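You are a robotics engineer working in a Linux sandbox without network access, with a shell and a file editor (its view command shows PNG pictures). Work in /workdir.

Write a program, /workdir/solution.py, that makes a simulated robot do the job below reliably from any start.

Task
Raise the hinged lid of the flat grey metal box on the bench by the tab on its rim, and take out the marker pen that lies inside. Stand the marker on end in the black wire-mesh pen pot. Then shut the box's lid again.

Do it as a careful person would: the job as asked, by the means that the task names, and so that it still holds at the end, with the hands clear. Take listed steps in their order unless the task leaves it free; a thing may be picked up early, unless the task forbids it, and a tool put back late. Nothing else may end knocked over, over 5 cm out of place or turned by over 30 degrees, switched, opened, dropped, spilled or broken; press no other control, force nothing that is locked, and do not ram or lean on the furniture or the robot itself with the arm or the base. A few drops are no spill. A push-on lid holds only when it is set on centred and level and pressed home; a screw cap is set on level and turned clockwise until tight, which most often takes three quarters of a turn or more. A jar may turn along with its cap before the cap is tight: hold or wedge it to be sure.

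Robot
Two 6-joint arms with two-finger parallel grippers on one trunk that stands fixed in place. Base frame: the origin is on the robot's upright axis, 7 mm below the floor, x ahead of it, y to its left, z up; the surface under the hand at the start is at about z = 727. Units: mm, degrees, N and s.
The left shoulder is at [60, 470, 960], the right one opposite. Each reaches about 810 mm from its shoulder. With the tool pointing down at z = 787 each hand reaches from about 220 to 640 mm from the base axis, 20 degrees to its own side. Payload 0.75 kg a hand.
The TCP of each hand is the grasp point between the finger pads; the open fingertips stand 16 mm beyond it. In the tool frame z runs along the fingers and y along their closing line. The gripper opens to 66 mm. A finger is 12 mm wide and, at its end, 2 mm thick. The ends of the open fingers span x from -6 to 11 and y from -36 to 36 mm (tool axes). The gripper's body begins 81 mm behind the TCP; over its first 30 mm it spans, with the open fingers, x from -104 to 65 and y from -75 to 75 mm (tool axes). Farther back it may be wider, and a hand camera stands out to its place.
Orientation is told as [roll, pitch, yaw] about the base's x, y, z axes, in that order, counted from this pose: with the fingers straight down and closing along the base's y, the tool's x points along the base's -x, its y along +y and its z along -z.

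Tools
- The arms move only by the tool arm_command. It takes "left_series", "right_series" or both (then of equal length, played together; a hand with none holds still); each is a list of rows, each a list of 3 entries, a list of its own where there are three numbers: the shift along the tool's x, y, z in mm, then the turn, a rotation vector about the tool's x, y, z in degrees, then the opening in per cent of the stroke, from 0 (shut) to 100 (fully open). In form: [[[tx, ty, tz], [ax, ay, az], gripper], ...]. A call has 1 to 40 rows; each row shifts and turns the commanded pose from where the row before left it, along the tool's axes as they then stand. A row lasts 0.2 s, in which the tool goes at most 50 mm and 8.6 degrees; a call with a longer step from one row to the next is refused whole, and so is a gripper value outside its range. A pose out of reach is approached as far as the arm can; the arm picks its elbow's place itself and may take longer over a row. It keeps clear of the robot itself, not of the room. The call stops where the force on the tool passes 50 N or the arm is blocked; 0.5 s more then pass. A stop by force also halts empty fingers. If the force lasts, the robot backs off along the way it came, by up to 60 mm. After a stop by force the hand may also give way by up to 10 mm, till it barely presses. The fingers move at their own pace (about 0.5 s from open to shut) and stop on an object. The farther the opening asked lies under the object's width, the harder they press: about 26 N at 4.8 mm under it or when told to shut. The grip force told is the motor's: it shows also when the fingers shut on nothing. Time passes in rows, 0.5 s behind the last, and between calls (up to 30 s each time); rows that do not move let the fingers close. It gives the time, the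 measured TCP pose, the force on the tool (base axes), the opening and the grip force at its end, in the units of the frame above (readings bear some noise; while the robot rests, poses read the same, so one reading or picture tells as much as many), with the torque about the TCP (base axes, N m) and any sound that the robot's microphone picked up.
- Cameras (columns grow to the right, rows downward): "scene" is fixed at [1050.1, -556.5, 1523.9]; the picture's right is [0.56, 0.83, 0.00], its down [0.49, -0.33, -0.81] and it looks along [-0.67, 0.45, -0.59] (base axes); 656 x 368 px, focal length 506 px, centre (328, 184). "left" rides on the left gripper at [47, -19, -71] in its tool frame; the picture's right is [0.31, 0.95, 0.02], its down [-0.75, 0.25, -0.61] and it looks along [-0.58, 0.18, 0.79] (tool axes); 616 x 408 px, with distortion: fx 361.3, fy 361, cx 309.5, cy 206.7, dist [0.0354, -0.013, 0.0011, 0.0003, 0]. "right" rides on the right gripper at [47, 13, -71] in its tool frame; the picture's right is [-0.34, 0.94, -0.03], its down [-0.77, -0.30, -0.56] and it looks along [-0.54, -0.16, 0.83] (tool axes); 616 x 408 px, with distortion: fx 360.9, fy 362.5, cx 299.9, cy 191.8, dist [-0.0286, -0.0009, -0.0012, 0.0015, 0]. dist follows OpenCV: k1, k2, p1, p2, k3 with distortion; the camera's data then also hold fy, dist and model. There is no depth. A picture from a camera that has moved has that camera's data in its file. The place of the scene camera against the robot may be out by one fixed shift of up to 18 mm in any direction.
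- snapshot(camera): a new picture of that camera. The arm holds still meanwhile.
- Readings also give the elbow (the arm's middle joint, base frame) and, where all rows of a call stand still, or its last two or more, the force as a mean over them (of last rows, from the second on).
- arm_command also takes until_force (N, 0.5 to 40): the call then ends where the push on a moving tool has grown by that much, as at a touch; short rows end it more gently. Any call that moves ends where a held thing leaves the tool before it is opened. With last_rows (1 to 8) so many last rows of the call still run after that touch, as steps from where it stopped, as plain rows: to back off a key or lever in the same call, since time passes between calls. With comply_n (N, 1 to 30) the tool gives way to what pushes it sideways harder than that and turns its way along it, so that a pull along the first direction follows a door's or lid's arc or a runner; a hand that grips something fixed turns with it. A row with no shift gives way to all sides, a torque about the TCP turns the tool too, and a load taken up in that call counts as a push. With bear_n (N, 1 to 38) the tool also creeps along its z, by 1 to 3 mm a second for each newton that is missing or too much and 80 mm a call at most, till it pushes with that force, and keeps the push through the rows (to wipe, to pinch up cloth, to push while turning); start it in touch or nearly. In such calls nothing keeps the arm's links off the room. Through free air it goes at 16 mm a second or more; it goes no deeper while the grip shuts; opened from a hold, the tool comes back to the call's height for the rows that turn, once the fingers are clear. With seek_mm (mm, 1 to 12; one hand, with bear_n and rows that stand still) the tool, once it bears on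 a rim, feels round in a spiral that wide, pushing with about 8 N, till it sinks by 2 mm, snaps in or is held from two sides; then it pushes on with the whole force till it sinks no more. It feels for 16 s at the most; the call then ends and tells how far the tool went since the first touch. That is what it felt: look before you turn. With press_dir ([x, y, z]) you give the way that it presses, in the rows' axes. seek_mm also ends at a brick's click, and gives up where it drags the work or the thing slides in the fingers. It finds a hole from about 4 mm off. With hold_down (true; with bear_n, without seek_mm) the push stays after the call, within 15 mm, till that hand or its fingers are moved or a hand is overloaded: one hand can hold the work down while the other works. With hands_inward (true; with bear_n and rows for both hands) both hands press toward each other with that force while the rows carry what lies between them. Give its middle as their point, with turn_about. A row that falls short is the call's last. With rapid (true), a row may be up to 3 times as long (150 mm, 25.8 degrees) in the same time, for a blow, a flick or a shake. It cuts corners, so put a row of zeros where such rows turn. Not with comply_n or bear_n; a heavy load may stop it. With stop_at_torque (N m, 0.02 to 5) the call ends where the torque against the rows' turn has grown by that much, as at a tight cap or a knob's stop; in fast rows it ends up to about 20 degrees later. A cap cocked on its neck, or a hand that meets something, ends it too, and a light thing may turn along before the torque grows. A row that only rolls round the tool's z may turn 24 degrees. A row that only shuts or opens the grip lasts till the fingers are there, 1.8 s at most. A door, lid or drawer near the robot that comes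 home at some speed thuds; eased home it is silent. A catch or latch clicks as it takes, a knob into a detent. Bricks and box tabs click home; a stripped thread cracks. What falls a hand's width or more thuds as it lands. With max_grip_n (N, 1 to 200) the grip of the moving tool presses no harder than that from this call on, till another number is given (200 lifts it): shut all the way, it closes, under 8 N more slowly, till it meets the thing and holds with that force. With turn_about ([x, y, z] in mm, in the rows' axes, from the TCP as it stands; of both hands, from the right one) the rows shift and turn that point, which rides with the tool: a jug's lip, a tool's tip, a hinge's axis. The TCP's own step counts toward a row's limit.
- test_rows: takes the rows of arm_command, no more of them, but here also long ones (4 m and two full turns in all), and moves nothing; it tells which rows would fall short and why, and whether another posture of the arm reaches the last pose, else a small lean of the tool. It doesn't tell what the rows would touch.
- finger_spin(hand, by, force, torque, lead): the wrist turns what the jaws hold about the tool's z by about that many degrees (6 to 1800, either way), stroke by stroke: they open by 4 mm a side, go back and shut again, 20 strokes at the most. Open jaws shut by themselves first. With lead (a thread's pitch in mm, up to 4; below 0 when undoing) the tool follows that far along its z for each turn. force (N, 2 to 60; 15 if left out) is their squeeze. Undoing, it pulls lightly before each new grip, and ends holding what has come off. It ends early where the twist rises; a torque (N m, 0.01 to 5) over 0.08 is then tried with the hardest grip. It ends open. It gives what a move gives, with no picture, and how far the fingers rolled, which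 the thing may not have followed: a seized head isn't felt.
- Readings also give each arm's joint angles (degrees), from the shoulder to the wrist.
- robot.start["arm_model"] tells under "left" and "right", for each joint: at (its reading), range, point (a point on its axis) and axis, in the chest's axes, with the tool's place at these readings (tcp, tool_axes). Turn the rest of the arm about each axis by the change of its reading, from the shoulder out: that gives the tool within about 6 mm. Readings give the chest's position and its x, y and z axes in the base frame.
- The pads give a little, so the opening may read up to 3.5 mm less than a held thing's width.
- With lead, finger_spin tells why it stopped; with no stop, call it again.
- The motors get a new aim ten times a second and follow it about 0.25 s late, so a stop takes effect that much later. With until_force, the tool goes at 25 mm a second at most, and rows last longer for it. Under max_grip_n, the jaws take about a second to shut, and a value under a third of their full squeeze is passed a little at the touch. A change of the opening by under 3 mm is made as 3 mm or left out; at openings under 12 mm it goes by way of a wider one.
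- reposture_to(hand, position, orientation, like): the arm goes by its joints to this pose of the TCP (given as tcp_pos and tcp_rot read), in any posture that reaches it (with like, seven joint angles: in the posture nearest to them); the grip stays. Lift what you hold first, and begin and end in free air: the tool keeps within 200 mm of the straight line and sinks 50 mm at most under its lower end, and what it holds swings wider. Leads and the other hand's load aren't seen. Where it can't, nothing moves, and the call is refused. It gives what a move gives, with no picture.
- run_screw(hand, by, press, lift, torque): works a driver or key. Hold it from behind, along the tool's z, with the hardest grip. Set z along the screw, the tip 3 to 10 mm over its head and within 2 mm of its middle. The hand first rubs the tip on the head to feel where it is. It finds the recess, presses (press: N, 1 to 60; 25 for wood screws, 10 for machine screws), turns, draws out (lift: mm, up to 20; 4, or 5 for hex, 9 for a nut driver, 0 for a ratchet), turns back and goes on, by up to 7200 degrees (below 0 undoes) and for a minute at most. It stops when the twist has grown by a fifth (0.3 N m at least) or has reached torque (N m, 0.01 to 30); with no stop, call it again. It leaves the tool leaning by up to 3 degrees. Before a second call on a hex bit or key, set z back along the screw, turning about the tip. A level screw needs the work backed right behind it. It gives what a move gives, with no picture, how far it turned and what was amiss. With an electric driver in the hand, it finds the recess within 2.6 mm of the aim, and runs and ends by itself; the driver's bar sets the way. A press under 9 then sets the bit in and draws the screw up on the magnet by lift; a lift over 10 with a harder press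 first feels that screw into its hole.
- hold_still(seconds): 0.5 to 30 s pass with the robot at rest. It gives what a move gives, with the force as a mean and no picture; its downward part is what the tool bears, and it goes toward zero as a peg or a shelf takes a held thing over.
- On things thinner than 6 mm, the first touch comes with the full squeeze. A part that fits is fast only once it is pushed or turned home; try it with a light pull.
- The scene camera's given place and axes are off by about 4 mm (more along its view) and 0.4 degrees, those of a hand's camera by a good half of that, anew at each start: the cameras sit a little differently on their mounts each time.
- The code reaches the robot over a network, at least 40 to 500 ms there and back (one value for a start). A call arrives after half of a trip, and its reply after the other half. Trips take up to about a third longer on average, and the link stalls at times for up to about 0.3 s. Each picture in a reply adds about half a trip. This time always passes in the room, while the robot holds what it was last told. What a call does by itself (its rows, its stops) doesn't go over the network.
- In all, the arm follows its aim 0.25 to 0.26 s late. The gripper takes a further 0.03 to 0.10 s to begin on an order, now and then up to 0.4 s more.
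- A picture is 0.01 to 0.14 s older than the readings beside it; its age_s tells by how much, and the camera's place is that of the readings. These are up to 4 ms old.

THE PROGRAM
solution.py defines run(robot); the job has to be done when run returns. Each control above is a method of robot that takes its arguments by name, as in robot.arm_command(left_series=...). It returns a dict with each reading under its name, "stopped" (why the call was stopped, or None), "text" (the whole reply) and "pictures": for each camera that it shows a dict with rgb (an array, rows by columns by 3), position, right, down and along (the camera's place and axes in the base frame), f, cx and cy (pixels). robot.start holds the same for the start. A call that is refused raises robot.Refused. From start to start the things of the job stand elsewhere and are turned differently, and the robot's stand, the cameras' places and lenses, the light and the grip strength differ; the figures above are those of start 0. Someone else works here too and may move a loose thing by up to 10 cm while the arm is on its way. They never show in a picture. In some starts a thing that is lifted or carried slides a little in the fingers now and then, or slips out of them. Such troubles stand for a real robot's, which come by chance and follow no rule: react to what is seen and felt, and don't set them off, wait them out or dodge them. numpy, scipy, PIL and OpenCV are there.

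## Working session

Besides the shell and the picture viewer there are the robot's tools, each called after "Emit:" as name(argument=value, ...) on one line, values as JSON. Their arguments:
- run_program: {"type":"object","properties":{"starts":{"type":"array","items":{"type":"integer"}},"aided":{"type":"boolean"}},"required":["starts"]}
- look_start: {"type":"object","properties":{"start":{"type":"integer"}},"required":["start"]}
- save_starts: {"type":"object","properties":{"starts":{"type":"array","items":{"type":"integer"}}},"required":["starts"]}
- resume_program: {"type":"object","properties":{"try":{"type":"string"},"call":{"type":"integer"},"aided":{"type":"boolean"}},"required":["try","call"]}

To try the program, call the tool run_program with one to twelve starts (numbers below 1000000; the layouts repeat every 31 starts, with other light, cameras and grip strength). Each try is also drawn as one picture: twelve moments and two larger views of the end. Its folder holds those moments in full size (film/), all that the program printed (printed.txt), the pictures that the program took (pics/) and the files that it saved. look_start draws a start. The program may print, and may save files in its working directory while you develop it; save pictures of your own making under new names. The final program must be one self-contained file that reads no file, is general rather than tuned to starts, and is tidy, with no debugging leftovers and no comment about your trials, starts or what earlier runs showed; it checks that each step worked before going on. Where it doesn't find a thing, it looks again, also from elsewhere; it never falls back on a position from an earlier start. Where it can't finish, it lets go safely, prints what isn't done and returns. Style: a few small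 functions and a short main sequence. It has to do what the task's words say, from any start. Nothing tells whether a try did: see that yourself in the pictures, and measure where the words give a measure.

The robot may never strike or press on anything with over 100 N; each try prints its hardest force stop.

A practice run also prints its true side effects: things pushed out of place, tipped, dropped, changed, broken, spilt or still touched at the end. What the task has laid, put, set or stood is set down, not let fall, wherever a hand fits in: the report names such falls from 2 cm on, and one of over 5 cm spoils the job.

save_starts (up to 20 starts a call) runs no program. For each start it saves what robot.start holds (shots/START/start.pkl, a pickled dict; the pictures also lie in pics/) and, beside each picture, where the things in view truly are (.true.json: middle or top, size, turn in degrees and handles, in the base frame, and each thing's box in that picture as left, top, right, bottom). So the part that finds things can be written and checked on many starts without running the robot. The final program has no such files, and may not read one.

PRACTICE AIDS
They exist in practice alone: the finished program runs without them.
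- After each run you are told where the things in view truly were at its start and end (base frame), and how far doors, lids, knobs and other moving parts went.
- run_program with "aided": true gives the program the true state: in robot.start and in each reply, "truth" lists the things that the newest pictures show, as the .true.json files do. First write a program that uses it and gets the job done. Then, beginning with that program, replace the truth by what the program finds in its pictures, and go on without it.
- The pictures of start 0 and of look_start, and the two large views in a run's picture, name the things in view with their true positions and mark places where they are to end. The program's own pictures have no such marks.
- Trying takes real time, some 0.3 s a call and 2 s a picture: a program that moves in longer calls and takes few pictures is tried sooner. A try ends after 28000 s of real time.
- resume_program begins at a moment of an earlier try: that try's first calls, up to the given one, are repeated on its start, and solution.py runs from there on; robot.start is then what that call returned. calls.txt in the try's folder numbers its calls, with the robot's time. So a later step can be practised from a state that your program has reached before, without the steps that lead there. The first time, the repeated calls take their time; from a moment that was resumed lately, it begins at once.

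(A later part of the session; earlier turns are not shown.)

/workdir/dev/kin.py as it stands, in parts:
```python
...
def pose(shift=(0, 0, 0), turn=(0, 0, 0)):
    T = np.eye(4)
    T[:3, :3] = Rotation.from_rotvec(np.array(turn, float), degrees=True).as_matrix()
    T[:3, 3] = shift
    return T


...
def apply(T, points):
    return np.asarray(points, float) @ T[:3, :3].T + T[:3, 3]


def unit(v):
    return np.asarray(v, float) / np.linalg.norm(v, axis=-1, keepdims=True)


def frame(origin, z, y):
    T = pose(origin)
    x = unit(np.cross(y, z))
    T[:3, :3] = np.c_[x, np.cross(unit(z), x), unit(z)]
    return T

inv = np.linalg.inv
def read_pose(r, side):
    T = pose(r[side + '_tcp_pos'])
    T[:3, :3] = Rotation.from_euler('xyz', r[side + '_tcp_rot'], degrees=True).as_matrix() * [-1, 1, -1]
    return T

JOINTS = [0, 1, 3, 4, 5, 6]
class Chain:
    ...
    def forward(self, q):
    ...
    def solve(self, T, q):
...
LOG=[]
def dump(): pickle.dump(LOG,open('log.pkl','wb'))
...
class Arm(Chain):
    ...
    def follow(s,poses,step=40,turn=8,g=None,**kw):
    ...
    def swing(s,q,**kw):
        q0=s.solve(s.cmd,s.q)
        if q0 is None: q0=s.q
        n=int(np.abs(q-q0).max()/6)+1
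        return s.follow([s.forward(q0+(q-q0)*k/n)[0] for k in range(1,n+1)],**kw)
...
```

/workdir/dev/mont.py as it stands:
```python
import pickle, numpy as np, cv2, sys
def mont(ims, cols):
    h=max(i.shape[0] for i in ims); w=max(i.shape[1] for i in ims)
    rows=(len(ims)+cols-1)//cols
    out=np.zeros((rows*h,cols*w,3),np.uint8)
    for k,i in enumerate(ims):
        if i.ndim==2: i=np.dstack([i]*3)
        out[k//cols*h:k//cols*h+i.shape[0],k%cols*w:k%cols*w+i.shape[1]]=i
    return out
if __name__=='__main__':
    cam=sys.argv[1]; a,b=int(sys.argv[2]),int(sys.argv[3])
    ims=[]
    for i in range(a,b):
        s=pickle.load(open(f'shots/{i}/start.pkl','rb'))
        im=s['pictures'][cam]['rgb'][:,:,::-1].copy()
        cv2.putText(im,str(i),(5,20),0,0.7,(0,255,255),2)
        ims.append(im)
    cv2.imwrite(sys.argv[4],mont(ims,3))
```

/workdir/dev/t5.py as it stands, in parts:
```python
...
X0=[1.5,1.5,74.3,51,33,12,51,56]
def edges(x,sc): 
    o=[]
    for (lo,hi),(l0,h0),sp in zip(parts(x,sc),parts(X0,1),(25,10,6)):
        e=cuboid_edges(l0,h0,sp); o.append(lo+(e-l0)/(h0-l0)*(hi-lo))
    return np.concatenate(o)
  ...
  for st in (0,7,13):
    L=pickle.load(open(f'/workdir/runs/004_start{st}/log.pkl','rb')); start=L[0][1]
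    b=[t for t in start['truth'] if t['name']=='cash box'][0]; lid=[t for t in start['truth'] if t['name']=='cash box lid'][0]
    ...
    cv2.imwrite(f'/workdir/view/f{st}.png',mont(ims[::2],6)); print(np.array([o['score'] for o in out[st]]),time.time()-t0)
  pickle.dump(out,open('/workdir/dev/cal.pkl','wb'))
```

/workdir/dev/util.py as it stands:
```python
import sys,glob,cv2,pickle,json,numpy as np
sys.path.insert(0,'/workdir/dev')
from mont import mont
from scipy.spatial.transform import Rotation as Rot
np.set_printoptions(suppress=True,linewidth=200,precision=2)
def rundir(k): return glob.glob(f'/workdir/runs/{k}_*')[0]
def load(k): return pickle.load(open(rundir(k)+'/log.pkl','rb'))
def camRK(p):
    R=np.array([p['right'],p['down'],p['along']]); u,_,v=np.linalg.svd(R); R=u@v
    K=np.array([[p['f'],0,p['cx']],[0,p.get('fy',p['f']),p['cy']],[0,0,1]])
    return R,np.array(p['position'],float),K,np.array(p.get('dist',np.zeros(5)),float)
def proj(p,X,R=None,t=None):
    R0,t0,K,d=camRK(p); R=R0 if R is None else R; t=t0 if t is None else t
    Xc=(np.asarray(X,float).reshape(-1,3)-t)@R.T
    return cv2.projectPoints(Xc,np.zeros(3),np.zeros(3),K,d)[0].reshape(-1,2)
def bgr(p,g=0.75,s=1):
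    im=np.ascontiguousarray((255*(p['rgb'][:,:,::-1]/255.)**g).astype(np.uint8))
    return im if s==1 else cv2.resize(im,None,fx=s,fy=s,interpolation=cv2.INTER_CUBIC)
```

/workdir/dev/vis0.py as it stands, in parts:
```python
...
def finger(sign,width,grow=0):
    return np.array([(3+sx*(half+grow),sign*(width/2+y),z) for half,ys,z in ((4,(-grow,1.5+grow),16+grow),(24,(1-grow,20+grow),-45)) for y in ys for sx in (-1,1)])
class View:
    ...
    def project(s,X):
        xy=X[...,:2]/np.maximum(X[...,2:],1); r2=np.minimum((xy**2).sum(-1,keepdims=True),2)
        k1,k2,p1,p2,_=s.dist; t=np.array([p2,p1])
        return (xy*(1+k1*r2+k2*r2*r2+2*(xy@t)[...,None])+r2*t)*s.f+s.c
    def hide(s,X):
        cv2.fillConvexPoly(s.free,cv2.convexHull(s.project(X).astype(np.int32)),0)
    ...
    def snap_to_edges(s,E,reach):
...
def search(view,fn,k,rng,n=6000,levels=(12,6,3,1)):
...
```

View /workdir/view/f7.png

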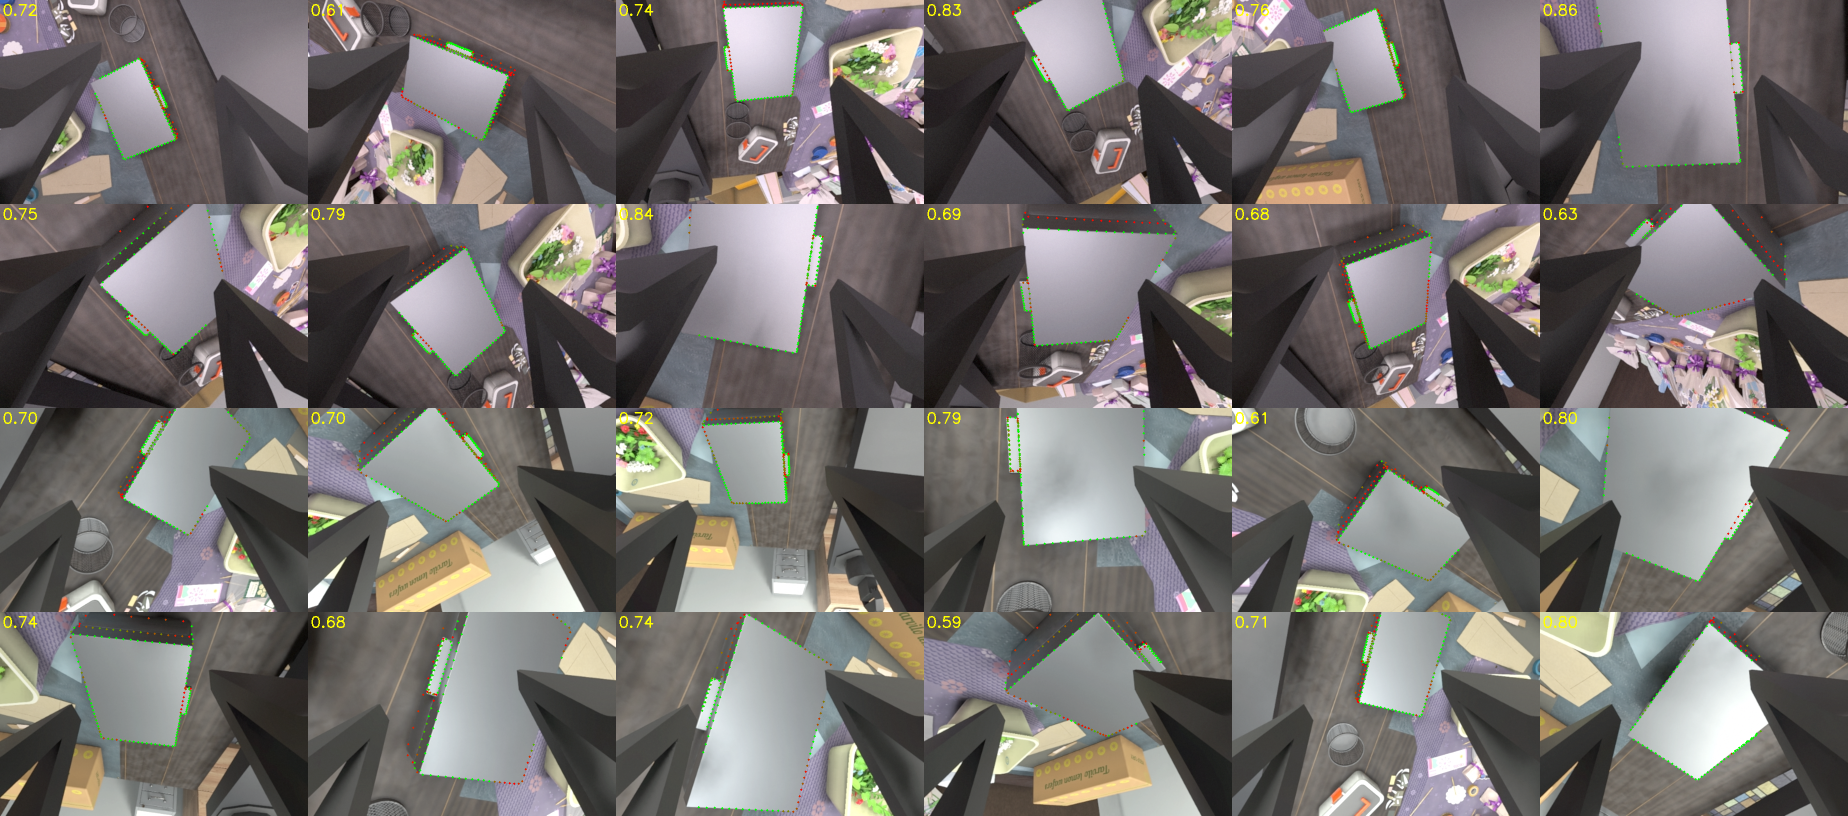

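```bash
cd /workdir; cat > dev/t6.py <<'E'
from t5 import *
out=pickle.load(open('/workdir/dev/cal.pkl','rb'))
allv=[o for st in out for o in out[st]]
for o in allv:
    o['v']=View(o['pic'])
    for sg in (-1,1): o['v'].hide(apply(inv(o['M']),finger(sg,66,3)))
def cam(o,z):
    T=o['T']; return pose(T[:3,3]+z[:3]*8,z[3:]*2.5)@pose(-T[:3,3])@T
def E(o,z,x): return apply(inv(cam(o,z)@o['M'])@o['B'],edges(x,o['sc'])[o['vis']])
x=np.array(X0,float)
for it in range(7):
    H=np.diag(1/np.array([3,.3,2,3,5,3,3,3.])**2); g=H@(x-X0); keep=[]; rs=[]
    for o in allv:
        v=o['v']; at,n=v.snap_to_edges(E(o,o['z'],x),4 if it<2 else 2.5)
        f=lambda p:((v.project(E(o,p[:6],p[6:])[:,0])-at)*n).sum(1)
        p=np.r_[o['z'],x]; r=f(p); J=np.array([(f(p+e*1e-3)-r)/1e-3 for e in np.eye(14)]).T
        w=1/(1+(r/.7)**2); A=J.T@(J*w[:,None]); b=J.T@(r*w); o['info']=A[:6,:6].copy(); A[:6,:6]+=np.eye(6)*.01; b[:6]+=o['z']*.01
        Ai=inv(A[:6,:6]); H+=A[6:,6:]-A[6:,:6]@Ai@A[:6,6:]; g+=b[6:]-A[6:,:6]@Ai@b[:6]; keep.append((Ai,A[:6,6:],b[:6])); rs+=list(r[np.abs(n).sum(1)>.5])
    dx=-np.linalg.solve(H,g); x+=dx
    for o,(Ai,Ab,b) in zip(allv,keep): o['z']=o['z']-Ai@(b+Ab@dx)
    print(x,np.median(np.abs(rs)))
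for o in allv: o['true']=cam(o,o['z']); del o['v']
pickle.dump(out,open('/workdir/dev/cal2.pkl','wb'))
for o in out[7][::3]: print(o['side'],o['q'],o['z'][:3]*8,o['z'][3:]*2.5,np.sqrt(np.diag(inv(o['info'])))*np.repeat([8,2.5],3))
E
python3 dev/t6.py
```

```text
[ 1.42  1.97 77.25 52.34 34.37 13.27 56.77 57.91] 0.4062294020960372
[ 1.47  2.26 79.08 53.5  34.82 13.67 59.37 59.55] 0.2500002662689599
[ 1.5   2.41 80.05 54.16 34.97 13.81 60.54 60.48] 0.24999481253719658
[ 1.52  2.51 80.79 54.72 35.04 13.89 61.39 61.22] 0.24999510549352644
[ 1.54  2.57 81.42 55.23 35.08 13.94 62.07 61.86] 0.24999562884770146
[ 1.54  2.6  82.   55.74 35.1  13.97 62.66 62.46] 0.24999566926439856
[ 1.53  2.62 82.5  56.21 35.11 13.99 63.18 62.97] 0.24999604360311822
left [ 55.9  18.6  37.7  26.8  96.  109.6] [ 0.04  4.74 14.87] [ 0.27  2.78 -0.66] [3.02 6.18 1.66 0.71 0.39 0.2 ]
left [ 61.1  -5.1 108.8   4.8  34.6 122.5] [ 2.75 -0.64  8.33] [0.99 3.6  1.87] [1.   2.31 1.15 0.44 0.25 0.17]
left [ 57.8   9.9  69.2 -22.5  87.1 -72. ] [0.15 9.59 6.03] [-0.76  2.54  1.18] [2.85 1.92 1.53 0.34 0.47 0.13]
left [ 62.1  16.5  86.2 -26.6  69.9 -45.2] [ 1.45 10.97  5.01] [-0.18  2.78  2.24] [0.97 1.31 0.89 0.26 0.27 0.1 ]
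left [ 47.3  -1.7 122.5 -26.8  28.5 -70.9] [ 3.29 13.45  1.6 ] [-0.96  2.02  2.75] [1.   0.3  0.79 0.16 0.27 0.12]
left [38.6 26.4 79.  40.4 84.6 17.9] [ 3.47  4.84 14.91] [-0.73  3.23  0.5 ] [1.07 1.01 1.03 0.25 0.31 0.11]
left [ 45.    9.6 106.5  -5.1  47.1 -53.5] [ 0.34 10.21  3.52] [-0.8   2.33  2.43] [0.64 0.21 0.47 0.09 0.19 0.09]
left [ 59.4  12.3  63.4   5.1  81.5 121.4] [ 1.71  3.86 11.79] [-0.11  3.37  0.64] [2.29 3.94 1.64 0.59 0.4  0.2 ]
right [56.4  0.4 85.8 10.4 69.9 93.4] [ 1.16 -5.95 12.15] [-0.39  2.72 -1.23] [1.53 1.98 1.53 0.32 0.3  0.13]
right [38.6  9.2 59.4 29.4 92.1 73.1] [ 4.03 -3.15 16.88] [-0.71  2.77 -0.63] [2.39 2.26 1.27 0.31 0.32 0.09]
right [ 50.3  11.   97.5  15.   39.1 113.4] [-0.64 -7.52  6.46] [ 0.21  1.76 -1.33] [1.1  1.86 0.99 0.52 0.32 0.08]
right [ 47.1  33.8  42.4  -1.5 100.6 -65. ] [-1.34 -7.78  8.95] [-0.22  1.38 -1.52] [1.76 0.96 0.69 0.2  0.35 0.1 ]
right [ 40.1   2.5  98.3   6.4  62.4 -69.7] [-3.59 -8.12  6.54] [ 0.09  1.7  -1.84] [1.04 0.38 0.7  0.12 0.21 0.09]
right [ 45.   11.5  89.7   4.2  58.6 -97.5] [-1.52 -8.92  6.88] [-0.08  1.7  -1.89] [1.3  0.55 0.8  0.18 0.3  0.11]
right [ 46.6  -1.6 116.2   5.3  39.3 -18.6] [-2.55 -8.9   5.28] [-0.05  2.12 -1.93] [0.56 0.44 0.69 0.12 0.17 0.11]
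right [ 36.3   1.   95.3  16.1  73.8 -37. ] [-2.03 -7.64 11.95] [-0.25  2.34 -1.4 ] [1.14 0.51 0.91 0.14 0.22 0.09]
```

```bash
cd /workdir; sed -i 's/^x=np.array(X0,float)/X0=[1.5,1.5,74.3,48.5,34.5,13.5,48.5,54.8]; x=np.array(X0,float)\nEE=edges(x,1)[:,0]; use=(EE[:,2]>74)|(np.abs(EE[:,2]-54.8)<.01)|((np.abs(EE[:,2]-48.5)<.01)\&(np.abs(EE[:,1])>40))\nfor o in allv: o["vis"]=o["vis"]\&use/; s/\[3,.3,2,3,5,3,3,3.\]/[3,.001,.001,3,5,3,3,3.]/; s/^for o in out\[7\].*//' dev/t6.py; python3 dev/t6.py; cat > dev/t7.py <<'E'
from t5 import *
out=pickle.load(open('/workdir/dev/cal2.pkl','rb'))
for st in out:
  L=pickle.load(open(f'/workdir/runs/004_start{st}/log.pkl','rb')); start=L[0][1]
  cmds=[L[i-1][2] for i,l in enumerate(L) if l[0]=='snap' and l[1]!='scene']
  for o,c in zip(out[st],cmds): o['cmd']=c
  for side in ('left','right'):
    ch=Chain(start,side); O=[o for o in out[st] if o['side']==side]
    for name,use in [('off',(1,0,0)),('off+grav',(1,1,0)),('off+grav+back',(1,1,1))]:
        A=[];Y=[];W=[]
        for o in O:
            Tq,J=ch.forward(o['q']); T=o['T']; R=T[:3,:3]
            qc=ch.solve(o['cmd'],o['q']); qr=ch.solve(T,o['q']); sg=np.sign(qc-qr) if qc is not None and qr is not None else np.zeros(6)
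            cam=(T@o['M'])[:3,3]; bc=o['B'][:3,3]+[0,0,74]
            def about(p,ax): return np.r_[np.radians(np.cross(ax,T[:3,3]-p)),ax]
            mount=np.array([np.r_[R[:,i],0,0,0] for i in range(3)]+[about(cam,R[:,i]) for i in range(3)]).T
            box=np.array([np.r_[e,0,0,0] for e in np.eye(3)]+[about(bc,[0,0,1.]),np.r_[(cam-bc)*.01,0,0,0]]).T
            grav=-J[2]*180/np.pi/500
            A.append(np.c_[J,mount,box,J*grav*use[1],J*sg*use[2]]); S=np.repeat([8,2.5],3)
            Y.append(o['z']*S); C=inv(o['info']+np.eye(6)*1e-3)*np.outer(S,S)*.3+np.diag([.7,.7,.7,.1,.1,.1])**2; W.append(np.linalg.cholesky(inv(C)).T)
        pr=np.r_[[3]*6,[2]*3,[.25]*3,[.5]*3,.4,.7,[2]*6,[.5]*6]
        s=least_squares(lambda x:np.r_[np.concatenate([w@(a@x-y) for a,y,w in zip(A,Y,W)]),x/pr],np.zeros(len(pr)),loss='soft_l1')
        r=np.array([a@s.x-y for a,y in zip(A,Y)])
        print(st,side,name,'cost %.0f'%s.cost,'res',np.median(np.abs(r),0)*1.48)
        if name!='off': print('    off',s.x[:6],'mount',s.x[6:9],'sc',s.x[16:17],'grav',s.x[18:22],'back',s.x[23:] if use[2] else '')
E
python3 dev/t7.py
```

```text
[ 1.14  1.5  74.3  48.34 34.77 13.59 48.5  54.84] 0.25000517834187064
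[ 1.01  1.5  74.3  48.35 34.82 13.63 48.5  54.89] 0.2499970926590384
[ 0.95  1.5  74.3  48.35 34.83 13.67 48.5  54.88] 0.24998903357073388
[ 0.91  1.5  74.3  48.33 34.83 13.69 48.5  54.89] 0.2499910670811931
[ 0.89  1.5  74.3  48.31 34.84 13.71 48.5  54.89] 0.24999029584656
[ 0.88  1.5  74.3  48.3  34.84 13.72 48.5  54.92] 0.24999124357205835
[ 0.87  1.5  74.3  48.29 34.84 13.73 48.5  54.92] 0.2499910481059859
0 left off cost 69 res [1.61 0.76 1.77 0.19 0.23 0.1 ]
0 left off+grav cost 57 res [1.35 0.61 1.26 0.19 0.31 0.08]
    off [-0.09  2.13 -1.55 -2.1   3.11 -2.76] mount [-2.2   0.69  1.58] sc [0.82] grav [-1.13  1.09  0.35 -0.  ] back 
0 left off+grav+back cost 54 res [1.49 0.69 1.37 0.17 0.25 0.09]
    off [-0.13  1.89 -1.38 -2.05  3.06 -2.89] mount [-1.97  0.76  1.18] sc [0.71] grav [-0.86  0.88  0.21  0.03] back [ 0.03 -0.02  0.04 -0.01  0.06 -0.02]
0 right off cost 70 res [1.33 0.77 2.61 0.31 0.31 0.08]
0 right off+grav cost 65 res [1.33 0.88 2.11 0.29 0.29 0.08]
    off [-0.42  0.7  -0.68  0.14  1.34 -3.23] mount [0.46 1.19 4.03] sc [1.24] grav [-0.59  0.6   0.05  0.14] back 
0 right off+grav+back cost 63 res [1.21 0.67 1.95 0.29 0.26 0.08]
    off [-0.42  0.65 -0.64  0.14  1.35 -3.24] mount [0.44 1.15 4.08] sc [1.25] grav [-0.53  0.53 -0.08  0.13] back [-0.02 -0.02  0.   -0.03 -0.02 -0.02]
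7 left off cost 71 res [1.51 0.86 0.44 0.24 0.33 0.1 ]
7 left off+grav cost 69 res [1.29 0.9  0.62 0.22 0.36 0.09]
    off [-1.21  0.63 -0.29  2.33  1.18  0.79] mount [ 0.07 -0.62  1.71] sc [1.01] grav [-0.36  0.07 -0.    0.31] back 
7 left off+grav+back cost 68 res [1.33 0.92 0.67 0.21 0.34 0.1 ]
    off [-1.21  0.58 -0.2   2.32  1.17  0.79] mount [ 0.1  -0.56  1.76] sc [0.98] grav [-0.31 -0.03 -0.03  0.41] back [ 0.01  0.01  0.02  0.    0.02 -0.03]
7 right off cost 43 res [0.8  0.53 1.17 0.16 0.26 0.08]
7 right off+grav cost 41 res [0.82 0.6  1.09 0.14 0.22 0.07]
    off [-0.81  0.16  0.37  1.08  0.82  0.89] mount [-1.19  0.65  1.04] sc [1.03] grav [-0.11 -0.15  0.38  0.99] back 
7 right off+grav+back cost 41 res [0.78 0.66 1.1  0.14 0.21 0.09]
    off [-0.8   0.19  0.3   1.11  0.82  0.9 ] mount [-1.22  0.66  1.03] sc [1.08] grav [-0.12 -0.07  0.25  0.91] back [-0.01 -0.   -0.   -0.04 -0.   -0.01]
13 left off cost 68 res [1.37 1.7  1.21 0.37 0.36 0.09]
13 left off+grav cost 64 res [1.33 1.57 1.27 0.41 0.38 0.08]
    off [ 0.78 -0.23  0.63 -0.94 -1.66  1.84] mount [ 2.45  1.69 -0.61] sc [1.13] grav [ 0.11 -0.24  0.93  0.76] back 
13 left off+grav+back cost 63 res [1.26 1.52 1.28 0.4  0.38 0.08]
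    off [ 0.77 -0.16  0.61 -0.93 -1.67  1.82] mount [ 2.42  1.61 -0.53] sc [1.19] grav [ 0.03 -0.16  0.95  0.74] back [ 0.01 -0.01 -0.02  0.01 -0.02 -0.03]
13 right off cost 45 res [1.51 0.5  0.74 0.13 0.25 0.06]
13 right off+grav cost 43 res [1.45 0.52 0.67 0.11 0.25 0.06]
    off [-0.51 -0.39  0.83  1.69 -0.87 -1.92] mount [ 1.98 -0.69  3.7 ] sc [0.65] grav [ 0.03 -0.12  0.64  0.91] back 
13 right off+grav+back cost 42 res [1.5  0.43 0.61 0.11 0.2  0.06]
    off [-0.5  -0.46  0.87  1.67 -0.87 -1.92] mount [ 1.99 -0.76  3.86] sc [0.62] grav [ 0.08 -0.15  0.61  0.89] back [ 0.01 -0.01  0.02 -0.    0.01 -0.03]
```

```bash
cd /workdir; cat > dev/t8.py <<'E'
from util import *
from vis0 import *
np.set_printoptions(precision=3)
def S(i): return pickle.load(open(f'/workdir/shots/{i}/start.pkl','rb'))
def line(a,b,n):
    a,b=np.array(a,float),np.array(b,float); p=a+(b-a)*((np.arange(n)+.5)/n)[:,None]; return np.stack([p,p+unit(b-a)*.3],1)
def fe(x,w):
    o=[]
    for sg,p in ((-1,x[:8]),(1,x[8:])):
        xm,xp,sm,sp,y0,z0,t0,sy=p; y=w/2+y0
        o+=[line((xm,sg*y,z0),(xp,sg*y,z0),5),line((xm,sg*y,z0),(xm-40*sm,sg*y,z0-40),10),line((xp,sg*(y+t0),z0),(xp+35*sp,sg*(y+t0+35*sy),z0-35),10),line((xp,sg*y,z0),(xp+35*sp,sg*y,z0-35),10)[4:]]
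    return np.concatenate(o)
X0=np.tile([-1,7,.3,.3,0,16,1,.25],2)*1.; x=X0.copy(); rng=np.random.default_rng(0); V=[]
def E(o,z,x): return apply(inv(o['M']@pose(z[:3]*2,z[3:]*.22)),fe(x,o['w']))
for i in range(40):
    s=S(i)
    for side in ('left','right'):
        v=View(s['pictures'][side]); o=dict(v=v,M=inv(read_pose(s,side))@v.camera,w=s[side+'_grip_width'])
        o['z']=search(v,lambda z:E(o,z,x),6,rng,n=1500)[0]; v._maps={}; V.append(o)
for it in range(8):
    H=np.diag(1/np.tile([3,3,.1,.1,1,.5,1,.1],2)**2); g=H@(x-X0); keep=[]; rs=[]
    for o in V:
        v=o['v']; at,n=v.snap_to_edges(E(o,o['z'],x),10 if it<3 else 4)
        f=lambda p:((v.project(E(o,p[:6],p[6:])[:,0])-at)*n).sum(1)
        p=np.r_[o['z'],x]; r=f(p); J=np.array([(f(p+e*1e-4)-r)/1e-4 for e in np.eye(len(p))]).T
        w=1/(1+(r/1.5)**2); A=J.T@(J*w[:,None]); b=J.T@(r*w); A[:6,:6]+=np.eye(6); b[:6]+=o['z']
        Ai=inv(A[:6,:6]); H+=A[6:,6:]-A[6:,:6]@Ai@A[:6,6:]; g+=b[6:]-A[6:,:6]@Ai@b[:6]; keep.append((Ai,A[:6,6:],b[:6])); rs+=list(r[np.abs(n).sum(1)>.5])
    dx=-np.linalg.solve(H,g); x+=dx
    for o,(Ai,Ab,b) in zip(V,keep): o['z']=o['z']-Ai@(b+Ab@dx)
print(x.reshape(2,8),np.median(np.abs(rs)))
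Z=np.array([o['z'] for o in V]); print(Z.mean(0),Z.std(0))
ims=[]
for o in V[:6]:
    im=(255*(o['v'].rgb[:,:,::-1]/255.)**.6).astype(np.uint8).copy()
    for p in o['v'].project(E(o,o['z'],x)[:,0]): cv2.circle(im,tuple(p.round().astype(int)),1,(0,255,0),-1)
    ims.append(im)
cv2.imwrite('/workdir/view/a.png',mont(ims[:3],3))
E
python3 dev/t8.py
```

```text
[[-1.826  8.274  0.182  0.239  0.774 16.128  0.22   0.329]
 [-2.209  7.77   0.176  0.25  -0.734 16.673  0.644  0.303]] 0.4999960335460683
[0.099 0.227 0.058 0.726 0.129 0.058] [1.032 0.596 1.318 0.604 2.203 1.924]
```

View /workdir/view/a.png

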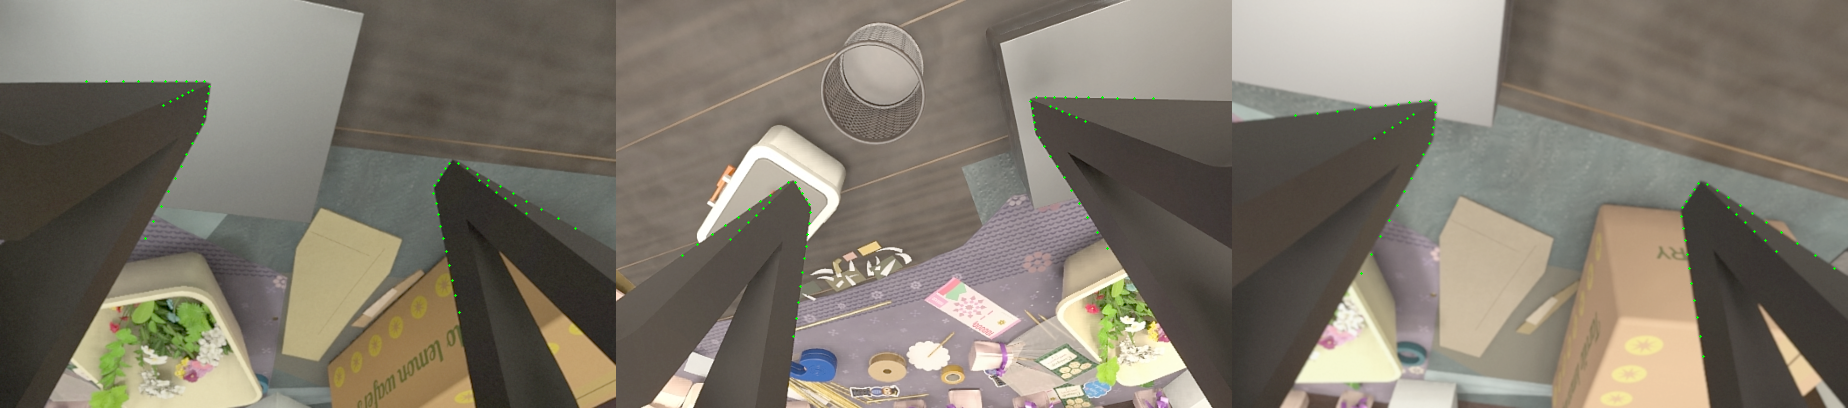

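```bash
cd /workdir; cat > dev/t9.py <<'E'
from util import *
from kin import *
np.set_printoptions(precision=2)
import importlib.util; print(importlib.util.find_spec('matplotlib'))
for st in (0,7,13):
  L=pickle.load(open(f'/workdir/runs/004_start{st}/log.pkl','rb')); start=L[0][1]
  for side in ('left','right'):
    ch=Chain(start,side); prev=ch.zero; D=[];S=[]
    for l in L:
        if l[0]=='move' and l[1]==side:
            q=np.array(l[3][side+'_joint angles'])[JOINTS]; qc=ch.solve(l[2],q)
            if qc is not None: D.append(qc-q); S.append(np.sign(q-prev)*(np.abs(q-prev)>2))
            prev=q; last=(ch.forward(q)[0][:3,3]-read_pose(l[3],side)[:3,3])
    D=np.array(D);S=np.array(S)
    print(st,side,'up',np.array([D[S[:,j]>0,j].mean() for j in range(6)]),'dn',np.array([D[S[:,j]<0,j].mean() for j in range(6)]),'sd',np.array([D[S[:,j]>0,j].std() for j in range(6)]),np.array([D[S[:,j]<0,j].std() for j in range(6)]),last)
E
python3 dev/t9.py
python3 - <<'E'
s=open('/workdir/dev/t8.py').read()
s=s.replace("((-1,x[:8]),(1,x[8:]))","((-1,x),(1,x))").replace("xm,xp,sm,sp,y0,z0,t0,sy=p","xm,xp,sm,sp,y0,z0,t0,sy,ym,yp=p").replace("(xm-40*sm,sg*y,z0-40)","(xm-40*sm,sg*(y+40*ym),z0-40)").replace("(xp+35*sp,sg*y,z0-35)","(xp+35*sp,sg*(y+35*yp),z0-35)").replace("np.tile([-1,7,.3,.3,0,16,1,.25],2)*1.","np.array([-2,8,.2,.25,0,16,.5,.3,0,0])").replace("np.tile([3,3,.1,.1,1,.5,1,.1],2)","np.array([3,3,.1,.1,1,.5,1,.1,.1,.1])")
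open('/workdir/dev/t8.py','w').write(s)
E
python3 dev/t8.py
```

```text
None
0 left up [0.06 0.7  0.46 0.13 0.27 0.41] dn [ 0.07 -0.97 -0.69 -0.13 -0.28 -0.26] sd [0.11 0.14 0.25 0.43 0.29 0.33] [0.29 0.32 0.42 0.28 0.19 0.27] [-0.13  0.2  -0.26]
0 right up [0.25 0.72 0.27 0.1  0.3  0.5 ] dn [ 0.1  -1.25 -0.71 -0.4  -0.31  0.05] sd [0.06 0.21 0.28 0.15 0.32 0.25] [0.25 0.27 0.27 0.21 0.15 0.2 ] [-0.13 -0.12 -0.22]
7 left up [0.01 0.54 0.48 0.41 0.12 0.21] dn [ 0.01 -1.01 -0.26  0.08 -0.51 -0.45] sd [0.13 0.28 0.22 0.41 0.35 0.31] [0.27 0.45 0.58 0.26 0.31 0.39] [-0.07  0.05 -0.24]
7 right up [0.16 0.3  0.58 0.41 0.06 0.36] dn [-0.03 -1.25 -0.18  0.09 -0.32 -0.1 ] sd [0.15 0.38 0.44 0.29 0.32 0.17] [0.27 0.43 0.56 0.15 0.29 0.26] [-0.35 -0.1   0.02]
13 left up [0.11 0.61 0.3  0.46 0.24 0.92] dn [-0.1  -0.95 -0.46  0.09 -0.08 -0.49] sd [0.2  0.27 0.31 0.63 0.38 1.71] [0.38 0.54 0.72 0.32 0.38 0.34] [0.21 0.07 0.43]
13 right up [0.09 0.61 0.48 0.25 0.31 0.42] dn [-0.16 -1.1  -0.48 -0.23 -0.33 -0.39] sd [0.16 0.21 0.28 0.23 0.31 0.34] [0.29 0.45 0.56 0.28 0.25 0.25] [0.2  0.23 0.13]Traceback (most recent call last):
  File "/workdir/dev/t8.py", line 30, in <module>
    print(x.reshape(2,8),np.median(np.abs(rs)))
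          ~~~~~~~~~^^^^^
ValueError: cannot reshape array of size 10 into shape (2,8)
```

```bash
cd /workdir; sed -i 's/x.reshape(2,8)/x/' dev/t8.py; python3 dev/t8.py
cat dev/kin.py > solution.py; cat >> solution.py <<'E'
import builtins
def print(*a): builtins.print(*a,file=open('dbg.txt','a'))
def run(robot):
    LOG.append(('start',robot.start))
    A={s:Arm(robot,s) for s in ('left','right')}
    park=np.array([10,-15,95,0,90,10.])
    A['right'].swing(park)
    a=A['left']
    T=frame([320,70,860],[.28,-.77,-.57],[0,0,1])
    if T[0,0]>0: T=T@pose(turn=[0,0,180])
    q=a.solve(T,np.array([60,0,120,0,10,0.])); print(q)
    a.swing(q)
    def show(): 
        qc=a.solve(a.cmd,a.q); qr=a.solve(a.T,a.q); print('   dq',np.round(qc-qr,2).tolist())
    show(); a.follow([a.cmd]); show(); a.follow([a.cmd]*8); show()
    for d in [(0,0,-2)]*5+[(0,0,2)]*8+[(2,0,0)]*4+[(-2,0,0)]*4+[(0,2,0)]*4+[(0,-2,0)]*4:
        a.follow([pose(d)@a.cmd]); show()
    dump()
E
```

```text
[-1.975  7.9    0.353  0.187 -0.153 15.904  1.826  0.478  0.097  0.119] 0.19337118185817334
[ 0.511  0.058  0.044 -0.001  0.134 -0.014] [0.711 0.604 1.348 0.331 0.304 0.666]
```

Emit:
run_program(starts=[0])

```text
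start 0: the program ran to its end; ended at 34 s after 33 calls; force stops 0; side effects: none; picture: runs/005_start0/film.png
truly, at the start (base frame, mm): cash box lid middle [415.0, 23.0, 800.0], turned to -0.0 degrees (shut 0.0, open 105.0); pen pot top [349.0, -207.0, 731.0], turned -8.0 degrees; cash box middle [419.0, 23.0, 753.0], turned -87.0 degrees; pen pot middle [349.0, -207.0, 776.0], turned -8.0 degrees; orange carrying handle middle [462.0, -368.0, 797.0], turned to -0.0 degrees (shut 0.0, open 95.0); craft case lid middle [453.0, -374.0, 786.0], turned to -0.0 degrees (shut 0.0, open 112.0); orange clasp middle [407.0, -405.0, 770.0], turned to -0.0 degrees (shut 0.0, open 80.0); craft case middle [452.0, -375.0, 753.0], turned -56.0 degrees; card trimming middle [583.0, -278.0, 729.0], turned 71.0 degrees; beige film offcut middle [573.0, -304.0, 727.0], its own corners [[564.0, -291.0, 727.0], [570.0, -320.0, 727.0], [583.0, -317.0, 727.0], [577.0, -288.0, 727.0]], 100% lying open; coral blossom sprig middle [699.0, -10.0, 765.0], turned -11.0 degrees; card trimming middle [600.0, -265.0, 729.0], turned 36.0 degrees; piece of cardboard middle [688.0, 228.0, 728.0], turned -89.0 degrees; white blossom sprig middle [719.0, 65.0, 764.0], turned 57.0 degrees; pink film offcut middle [580.0, -335.0, 727.0], its own corners [[573.0, -328.0, 727.0], [576.0, -344.0, 727.0], [587.0, -342.0, 727.0], [583.0, -326.0, 727.0]], 100% lying open; card trimming middle [599.0, -302.0, 729.0], turned -15.0 degrees
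truly, at the end (base frame, mm): cash box lid middle [415.0, 23.0, 800.0], turned to -0.0 degrees (shut 0.0, open 105.0); pen pot top [349.0, -207.0, 731.0], turned -8.0 degrees; cash box middle [419.0, 23.0, 753.0], turned -87.0 degrees; pen pot middle [349.0, -207.0, 776.0], turned -8.0 degrees; orange carrying handle middle [462.0, -368.0, 797.0], turned to -0.0 degrees (shut 0.0, open 95.0); craft case lid middle [453.0, -374.0, 786.0], turned to -0.0 degrees (shut 0.0, open 112.0); orange clasp middle [407.0, -405.0, 770.0], turned to -0.0 degrees (shut 0.0, open 80.0); craft case middle [452.0, -375.0, 753.0], turned -56.0 degrees; coral blossom sprig middle [699.0, -10.0, 765.0], turned -11.0 degrees; white blossom sprig middle [719.0, 65.0, 764.0], turned 57.0 degrees; piece of cardboard middle [688.0, 228.0, 728.0], turned -89.0 degrees; cream flower tub middle [728.0, 34.0, 772.0], turned -66.0 degrees; lobed leaf sprig middle [747.0, -19.0, 802.0], turned -13.0 degrees; cream film offcut middle [586.0, -356.0, 732.0], its own corners [[600.0, -356.0, 729.0], [579.0, -346.0, 732.0], [578.0, -351.0, 739.0], [599.0, -360.0, 737.0]], 86% lying open; pink film offcut middle [580.0, -335.0, 727.0], its own corners [[573.0, -328.0, 727.0], [576.0, -344.0, 727.0], [587.0, -342.0, 727.0], [583.0, -326.0, 727.0]], 100% lying open; long foliage bunch middle [739.0, 8.0, 747.0], turned -66.0 degrees
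truly, parts that move: cash box lid turns from 0 (shut) to 105 (open) degrees: -0 at the start, -0 to -0 on the way, -0 at the end; orange carrying handle turns from 0 (shut) to 95 (open) degrees: -0 at the start, -0 to -0 on the way, -0 at the end; craft case lid turns from 0 (shut) to 112 (open) degrees: -0 at the start, -0 to -0 on the way, -0 at the end; orange clasp turns from 0 (shut) to 80 (open) degrees: -0 at the start, -0 to -0 on the way, -0 at the end
```

```bash
cd /workdir; cat $(ls -d runs/* | tail -1)/dbg.txt | sed 's/ w 6.*//' | paste - - | cut -c1-200
```

```text
2.8 right cmd [ 365.2 -416.1 1120.7] dp [ 4.6  2.4 -3.8] dR [0.6 0.9 0.1] F [14.3, 2.2, 8.1]	[ 50.3  19.  127.5 139.9  25.4 -64.3]
8.2 left cmd [320.  70. 860.] dp [-0.6 -3.2 -6.5] dR [ 0.6  0.4 -0.3] F [9.0, -9.4, -10.2]	   dq [-0.32, -1.23, 0.81, 0.29, 0.25, -0.34]
8.9 left cmd [320.  70. 860.] dp [-0.7 -1.7 -7.3] dR [ 0.7  0.6 -0.2] F [8.0, -10.4, -10.3]	   dq [-0.21, -1.17, 0.62, 0.44, 0.29, -0.51]
11.1 left cmd [320.  70. 860.] dp [-0.8 -1.6 -7.2] dR [ 0.7  0.6 -0.1] F [8.1, -10.4, -10.5]	   dq [-0.26, -1.13, 0.56, 0.19, 0.34, -0.36]
11.9 left cmd [320.  70. 858.] dp [-0.4 -1.6 -5.1] dR [ 0.7  0.4 -0.1] F [6.1, -8.2, -6.2]	   dq [-0.26, -0.8, 0.56, 0.27, 0.54, -0.36]
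12.7 left cmd [320.  70. 856.] dp [-0.3 -1.3 -3.1] dR [0.6 0.2 0. ] F [7.0, -10.0, -4.1]	   dq [-0.28, -0.44, 0.45, 0.17, 0.72, -0.32]
13.4 left cmd [320.  70. 854.] dp [ 0.3 -1.4 -0.3] dR [ 0.4  0.  -0.1] F [6.0, -8.1, -1.1]	   dq [-0.16, -0.09, 0.44, 0.55, 0.66, -0.56]
14.2 left cmd [320.  70. 852.] dp [ 0.1 -1.3  1.8] dR [ 0.3 -0.1 -0.1] F [5.0, -7.4, 0.3]	   dq [-0.2, 0.28, 0.35, 0.61, 0.82, -0.62]
15.0 left cmd [320.  70. 850.] dp [ 0.6 -1.9  4.4] dR [-0.  -0.3 -0.1] F [3.9, -5.1, 2.7]	   dq [-0.19, 0.54, 0.34, 0.51, 0.64, -0.51]
15.8 left cmd [320.  70. 852.] dp [ 0.6 -2.2  3.3] dR [-0.2 -0.4 -0.1] F [1.8, -4.8, 0.3]	   dq [-0.19, 0.26, 0.32, -0.09, 0.26, 0.11]
16.6 left cmd [320.  70. 854.] dp [ 0.2 -1.9  0.9] dR [-0.1 -0.3 -0.1] F [4.8, -7.0, -4.2]	   dq [-0.18, -0.08, 0.25, -0.38, 0.01, 0.4]
17.4 left cmd [320.  70. 856.] dp [-0.7 -1.2 -2.3] dR [ 0.2  0.1 -0.2] F [3.4, -6.2, -6.5]	   dq [-0.16, -0.43, 0.21, -0.08, -0.02, 0.14]
18.1 left cmd [320.  70. 858.] dp [-0.9 -0.9 -5.2] dR [ 0.4  0.3 -0.2] F [4.3, -7.8, -8.3]	   dq [-0.16, -0.82, 0.26, -0.11, -0.03, 0.18]
18.9 left cmd [320.  70. 860.] dp [-1.5 -0.2 -7.9] dR [ 0.6  0.5 -0.2] F [5.0, -6.8, -10.8]	   dq [-0.13, -1.12, 0.2, -0.01, -0.1, 0.05]
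19.7 left cmd [320.  70. 862.] dp [-1.5 -0.  -8.4] dR [ 0.8  0.5 -0.2] F [5.3, -6.9, -10.9]	   dq [-0.16, -1.15, 0.19, -0.13, -0.01, 0.23]
20.5 left cmd [320.  70. 864.] dp [-1.2  0.4 -8.2] dR [ 0.7  0.6 -0.2] F [4.5, -6.5, -10.9]	   dq [-0.04, -1.11, 0.17, 0.21, -0.06, -0.09]
21.3 left cmd [320.  70. 866.] dp [-1.3  0.5 -8.3] dR [ 0.7  0.6 -0.3] F [4.6, -5.9, -10.2]	   dq [0.01, -1.15, 0.12, 0.23, -0.2, -0.01]
22.1 left cmd [322.  70. 866.] dp [-2.3  1.5 -8.5] dR [ 0.8  0.6 -0.2] F [3.3, -4.5, -9.3]	   dq [-0.07, -0.96, -0.14, 0.04, -0.07, 0.09]
22.8 left cmd [324.  70. 866.] dp [-4.   2.2 -8.7] dR [ 0.9  0.7 -0.2] F [-3.8, 2.8, -8.2]	   dq [-0.2, -0.79, -0.44, -0.13, -0.05, 0.13]
23.6 left cmd [326.  70. 866.] dp [-3.1  2.6 -7.8] dR [ 0.8  0.7 -0.2] F [-2.8, 2.7, -7.5]	   dq [-0.0, -0.7, -0.44, 0.2, -0.18, -0.01]
24.4 left cmd [328.  70. 866.] dp [-3.7  2.5 -6.6] dR [ 0.7  0.6 -0.2] F [-3.3, 4.2, -6.1]	   dq [-0.13, -0.45, -0.54, -0.03, -0.05, 0.1]
25.2 left cmd [326.  70. 866.] dp [-0.1  1.6 -5.7] dR [0.4 0.5 0. ] F [0.2, 1.9, -4.0]	   dq [0.2, -0.69, -0.05, 0.3, -0.18, -0.21]
26.0 left cmd [324.  70. 866.] dp [ 0.9  0.3 -5.2] dR [0.3 0.4 0. ] F [6.4, -5.7, -6.6]	   dq [0.19, -0.83, 0.28, 0.36, -0.13, -0.32]
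26.8 left cmd [322.  70. 866.] dp [ 1.1 -0.2 -5.5] dR [0.4 0.4 0. ] F [8.8, -7.9, -7.0]	   dq [0.13, -0.93, 0.37, 0.14, -0.09, -0.07]
27.6 left cmd [320.  70. 866.] dp [ 1.2  0.1 -6.8] dR [0.4 0.5 0. ] F [8.6, -9.2, -8.7]	   dq [0.21, -1.15, 0.41, 0.23, -0.2, -0.1]
28.3 left cmd [320.  72. 866.] dp [ 0.1 -1.1 -6.9] dR [ 0.5  0.5 -0.1] F [8.3, -10.4, -10.3]	   dq [-0.05, -1.15, 0.5, 0.2, 0.02, -0.23]
29.1 left cmd [320.  74. 866.] dp [-0.3 -0.4 -7.1] dR [0.8 0.5 0. ] F [7.4, -11.1, -10.3]	   dq [-0.14, -1.03, 0.37, -0.01, 0.29, -0.06]
29.9 left cmd [320.  76. 866.] dp [ 0.2 -0.9 -7.1] dR [0.7 0.6 0. ] F [7.7, -11.8, -10.2]	   dq [-0.09, -1.12, 0.54, 0.28, 0.31, -0.4]
30.7 left cmd [320.  78. 866.] dp [-0.1 -0.8 -6.8] dR [0.7 0.6 0.1] F [8.0, -11.6, -8.3]	   dq [-0.17, -1.03, 0.46, 0.01, 0.38, -0.26]
31.4 left cmd [320.  76. 866.] dp [-0.1  1.2 -6.8] dR [0.7 0.6 0.1] F [6.3, -5.7, -8.2]	   dq [0.06, -0.85, 0.12, 0.17, 0.18, -0.22]
32.2 left cmd [320.  74. 866.] dp [-0.5  2.9 -6.8] dR [0.7 0.6 0. ] F [3.2, -0.4, -7.7]	   dq [0.25, -0.72, -0.21, 0.37, -0.09, -0.13]
33.0 left cmd [320.  72. 866.] dp [-2.4  3.1 -7.1] dR [ 0.7  0.7 -0.1] F [-0.2, 5.1, -6.4]	   dq [0.1, -0.6, -0.47, 0.22, -0.19, -0.12]
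33.8 left cmd [320.  70. 866.] dp [-2.2  2.2 -5. ] dR [0.4 0.5 0. ] F [-2.6, 6.3, -4.3]	   dq [-0.02, -0.38, -0.44, -0.24, -0.16, 0.17]
```

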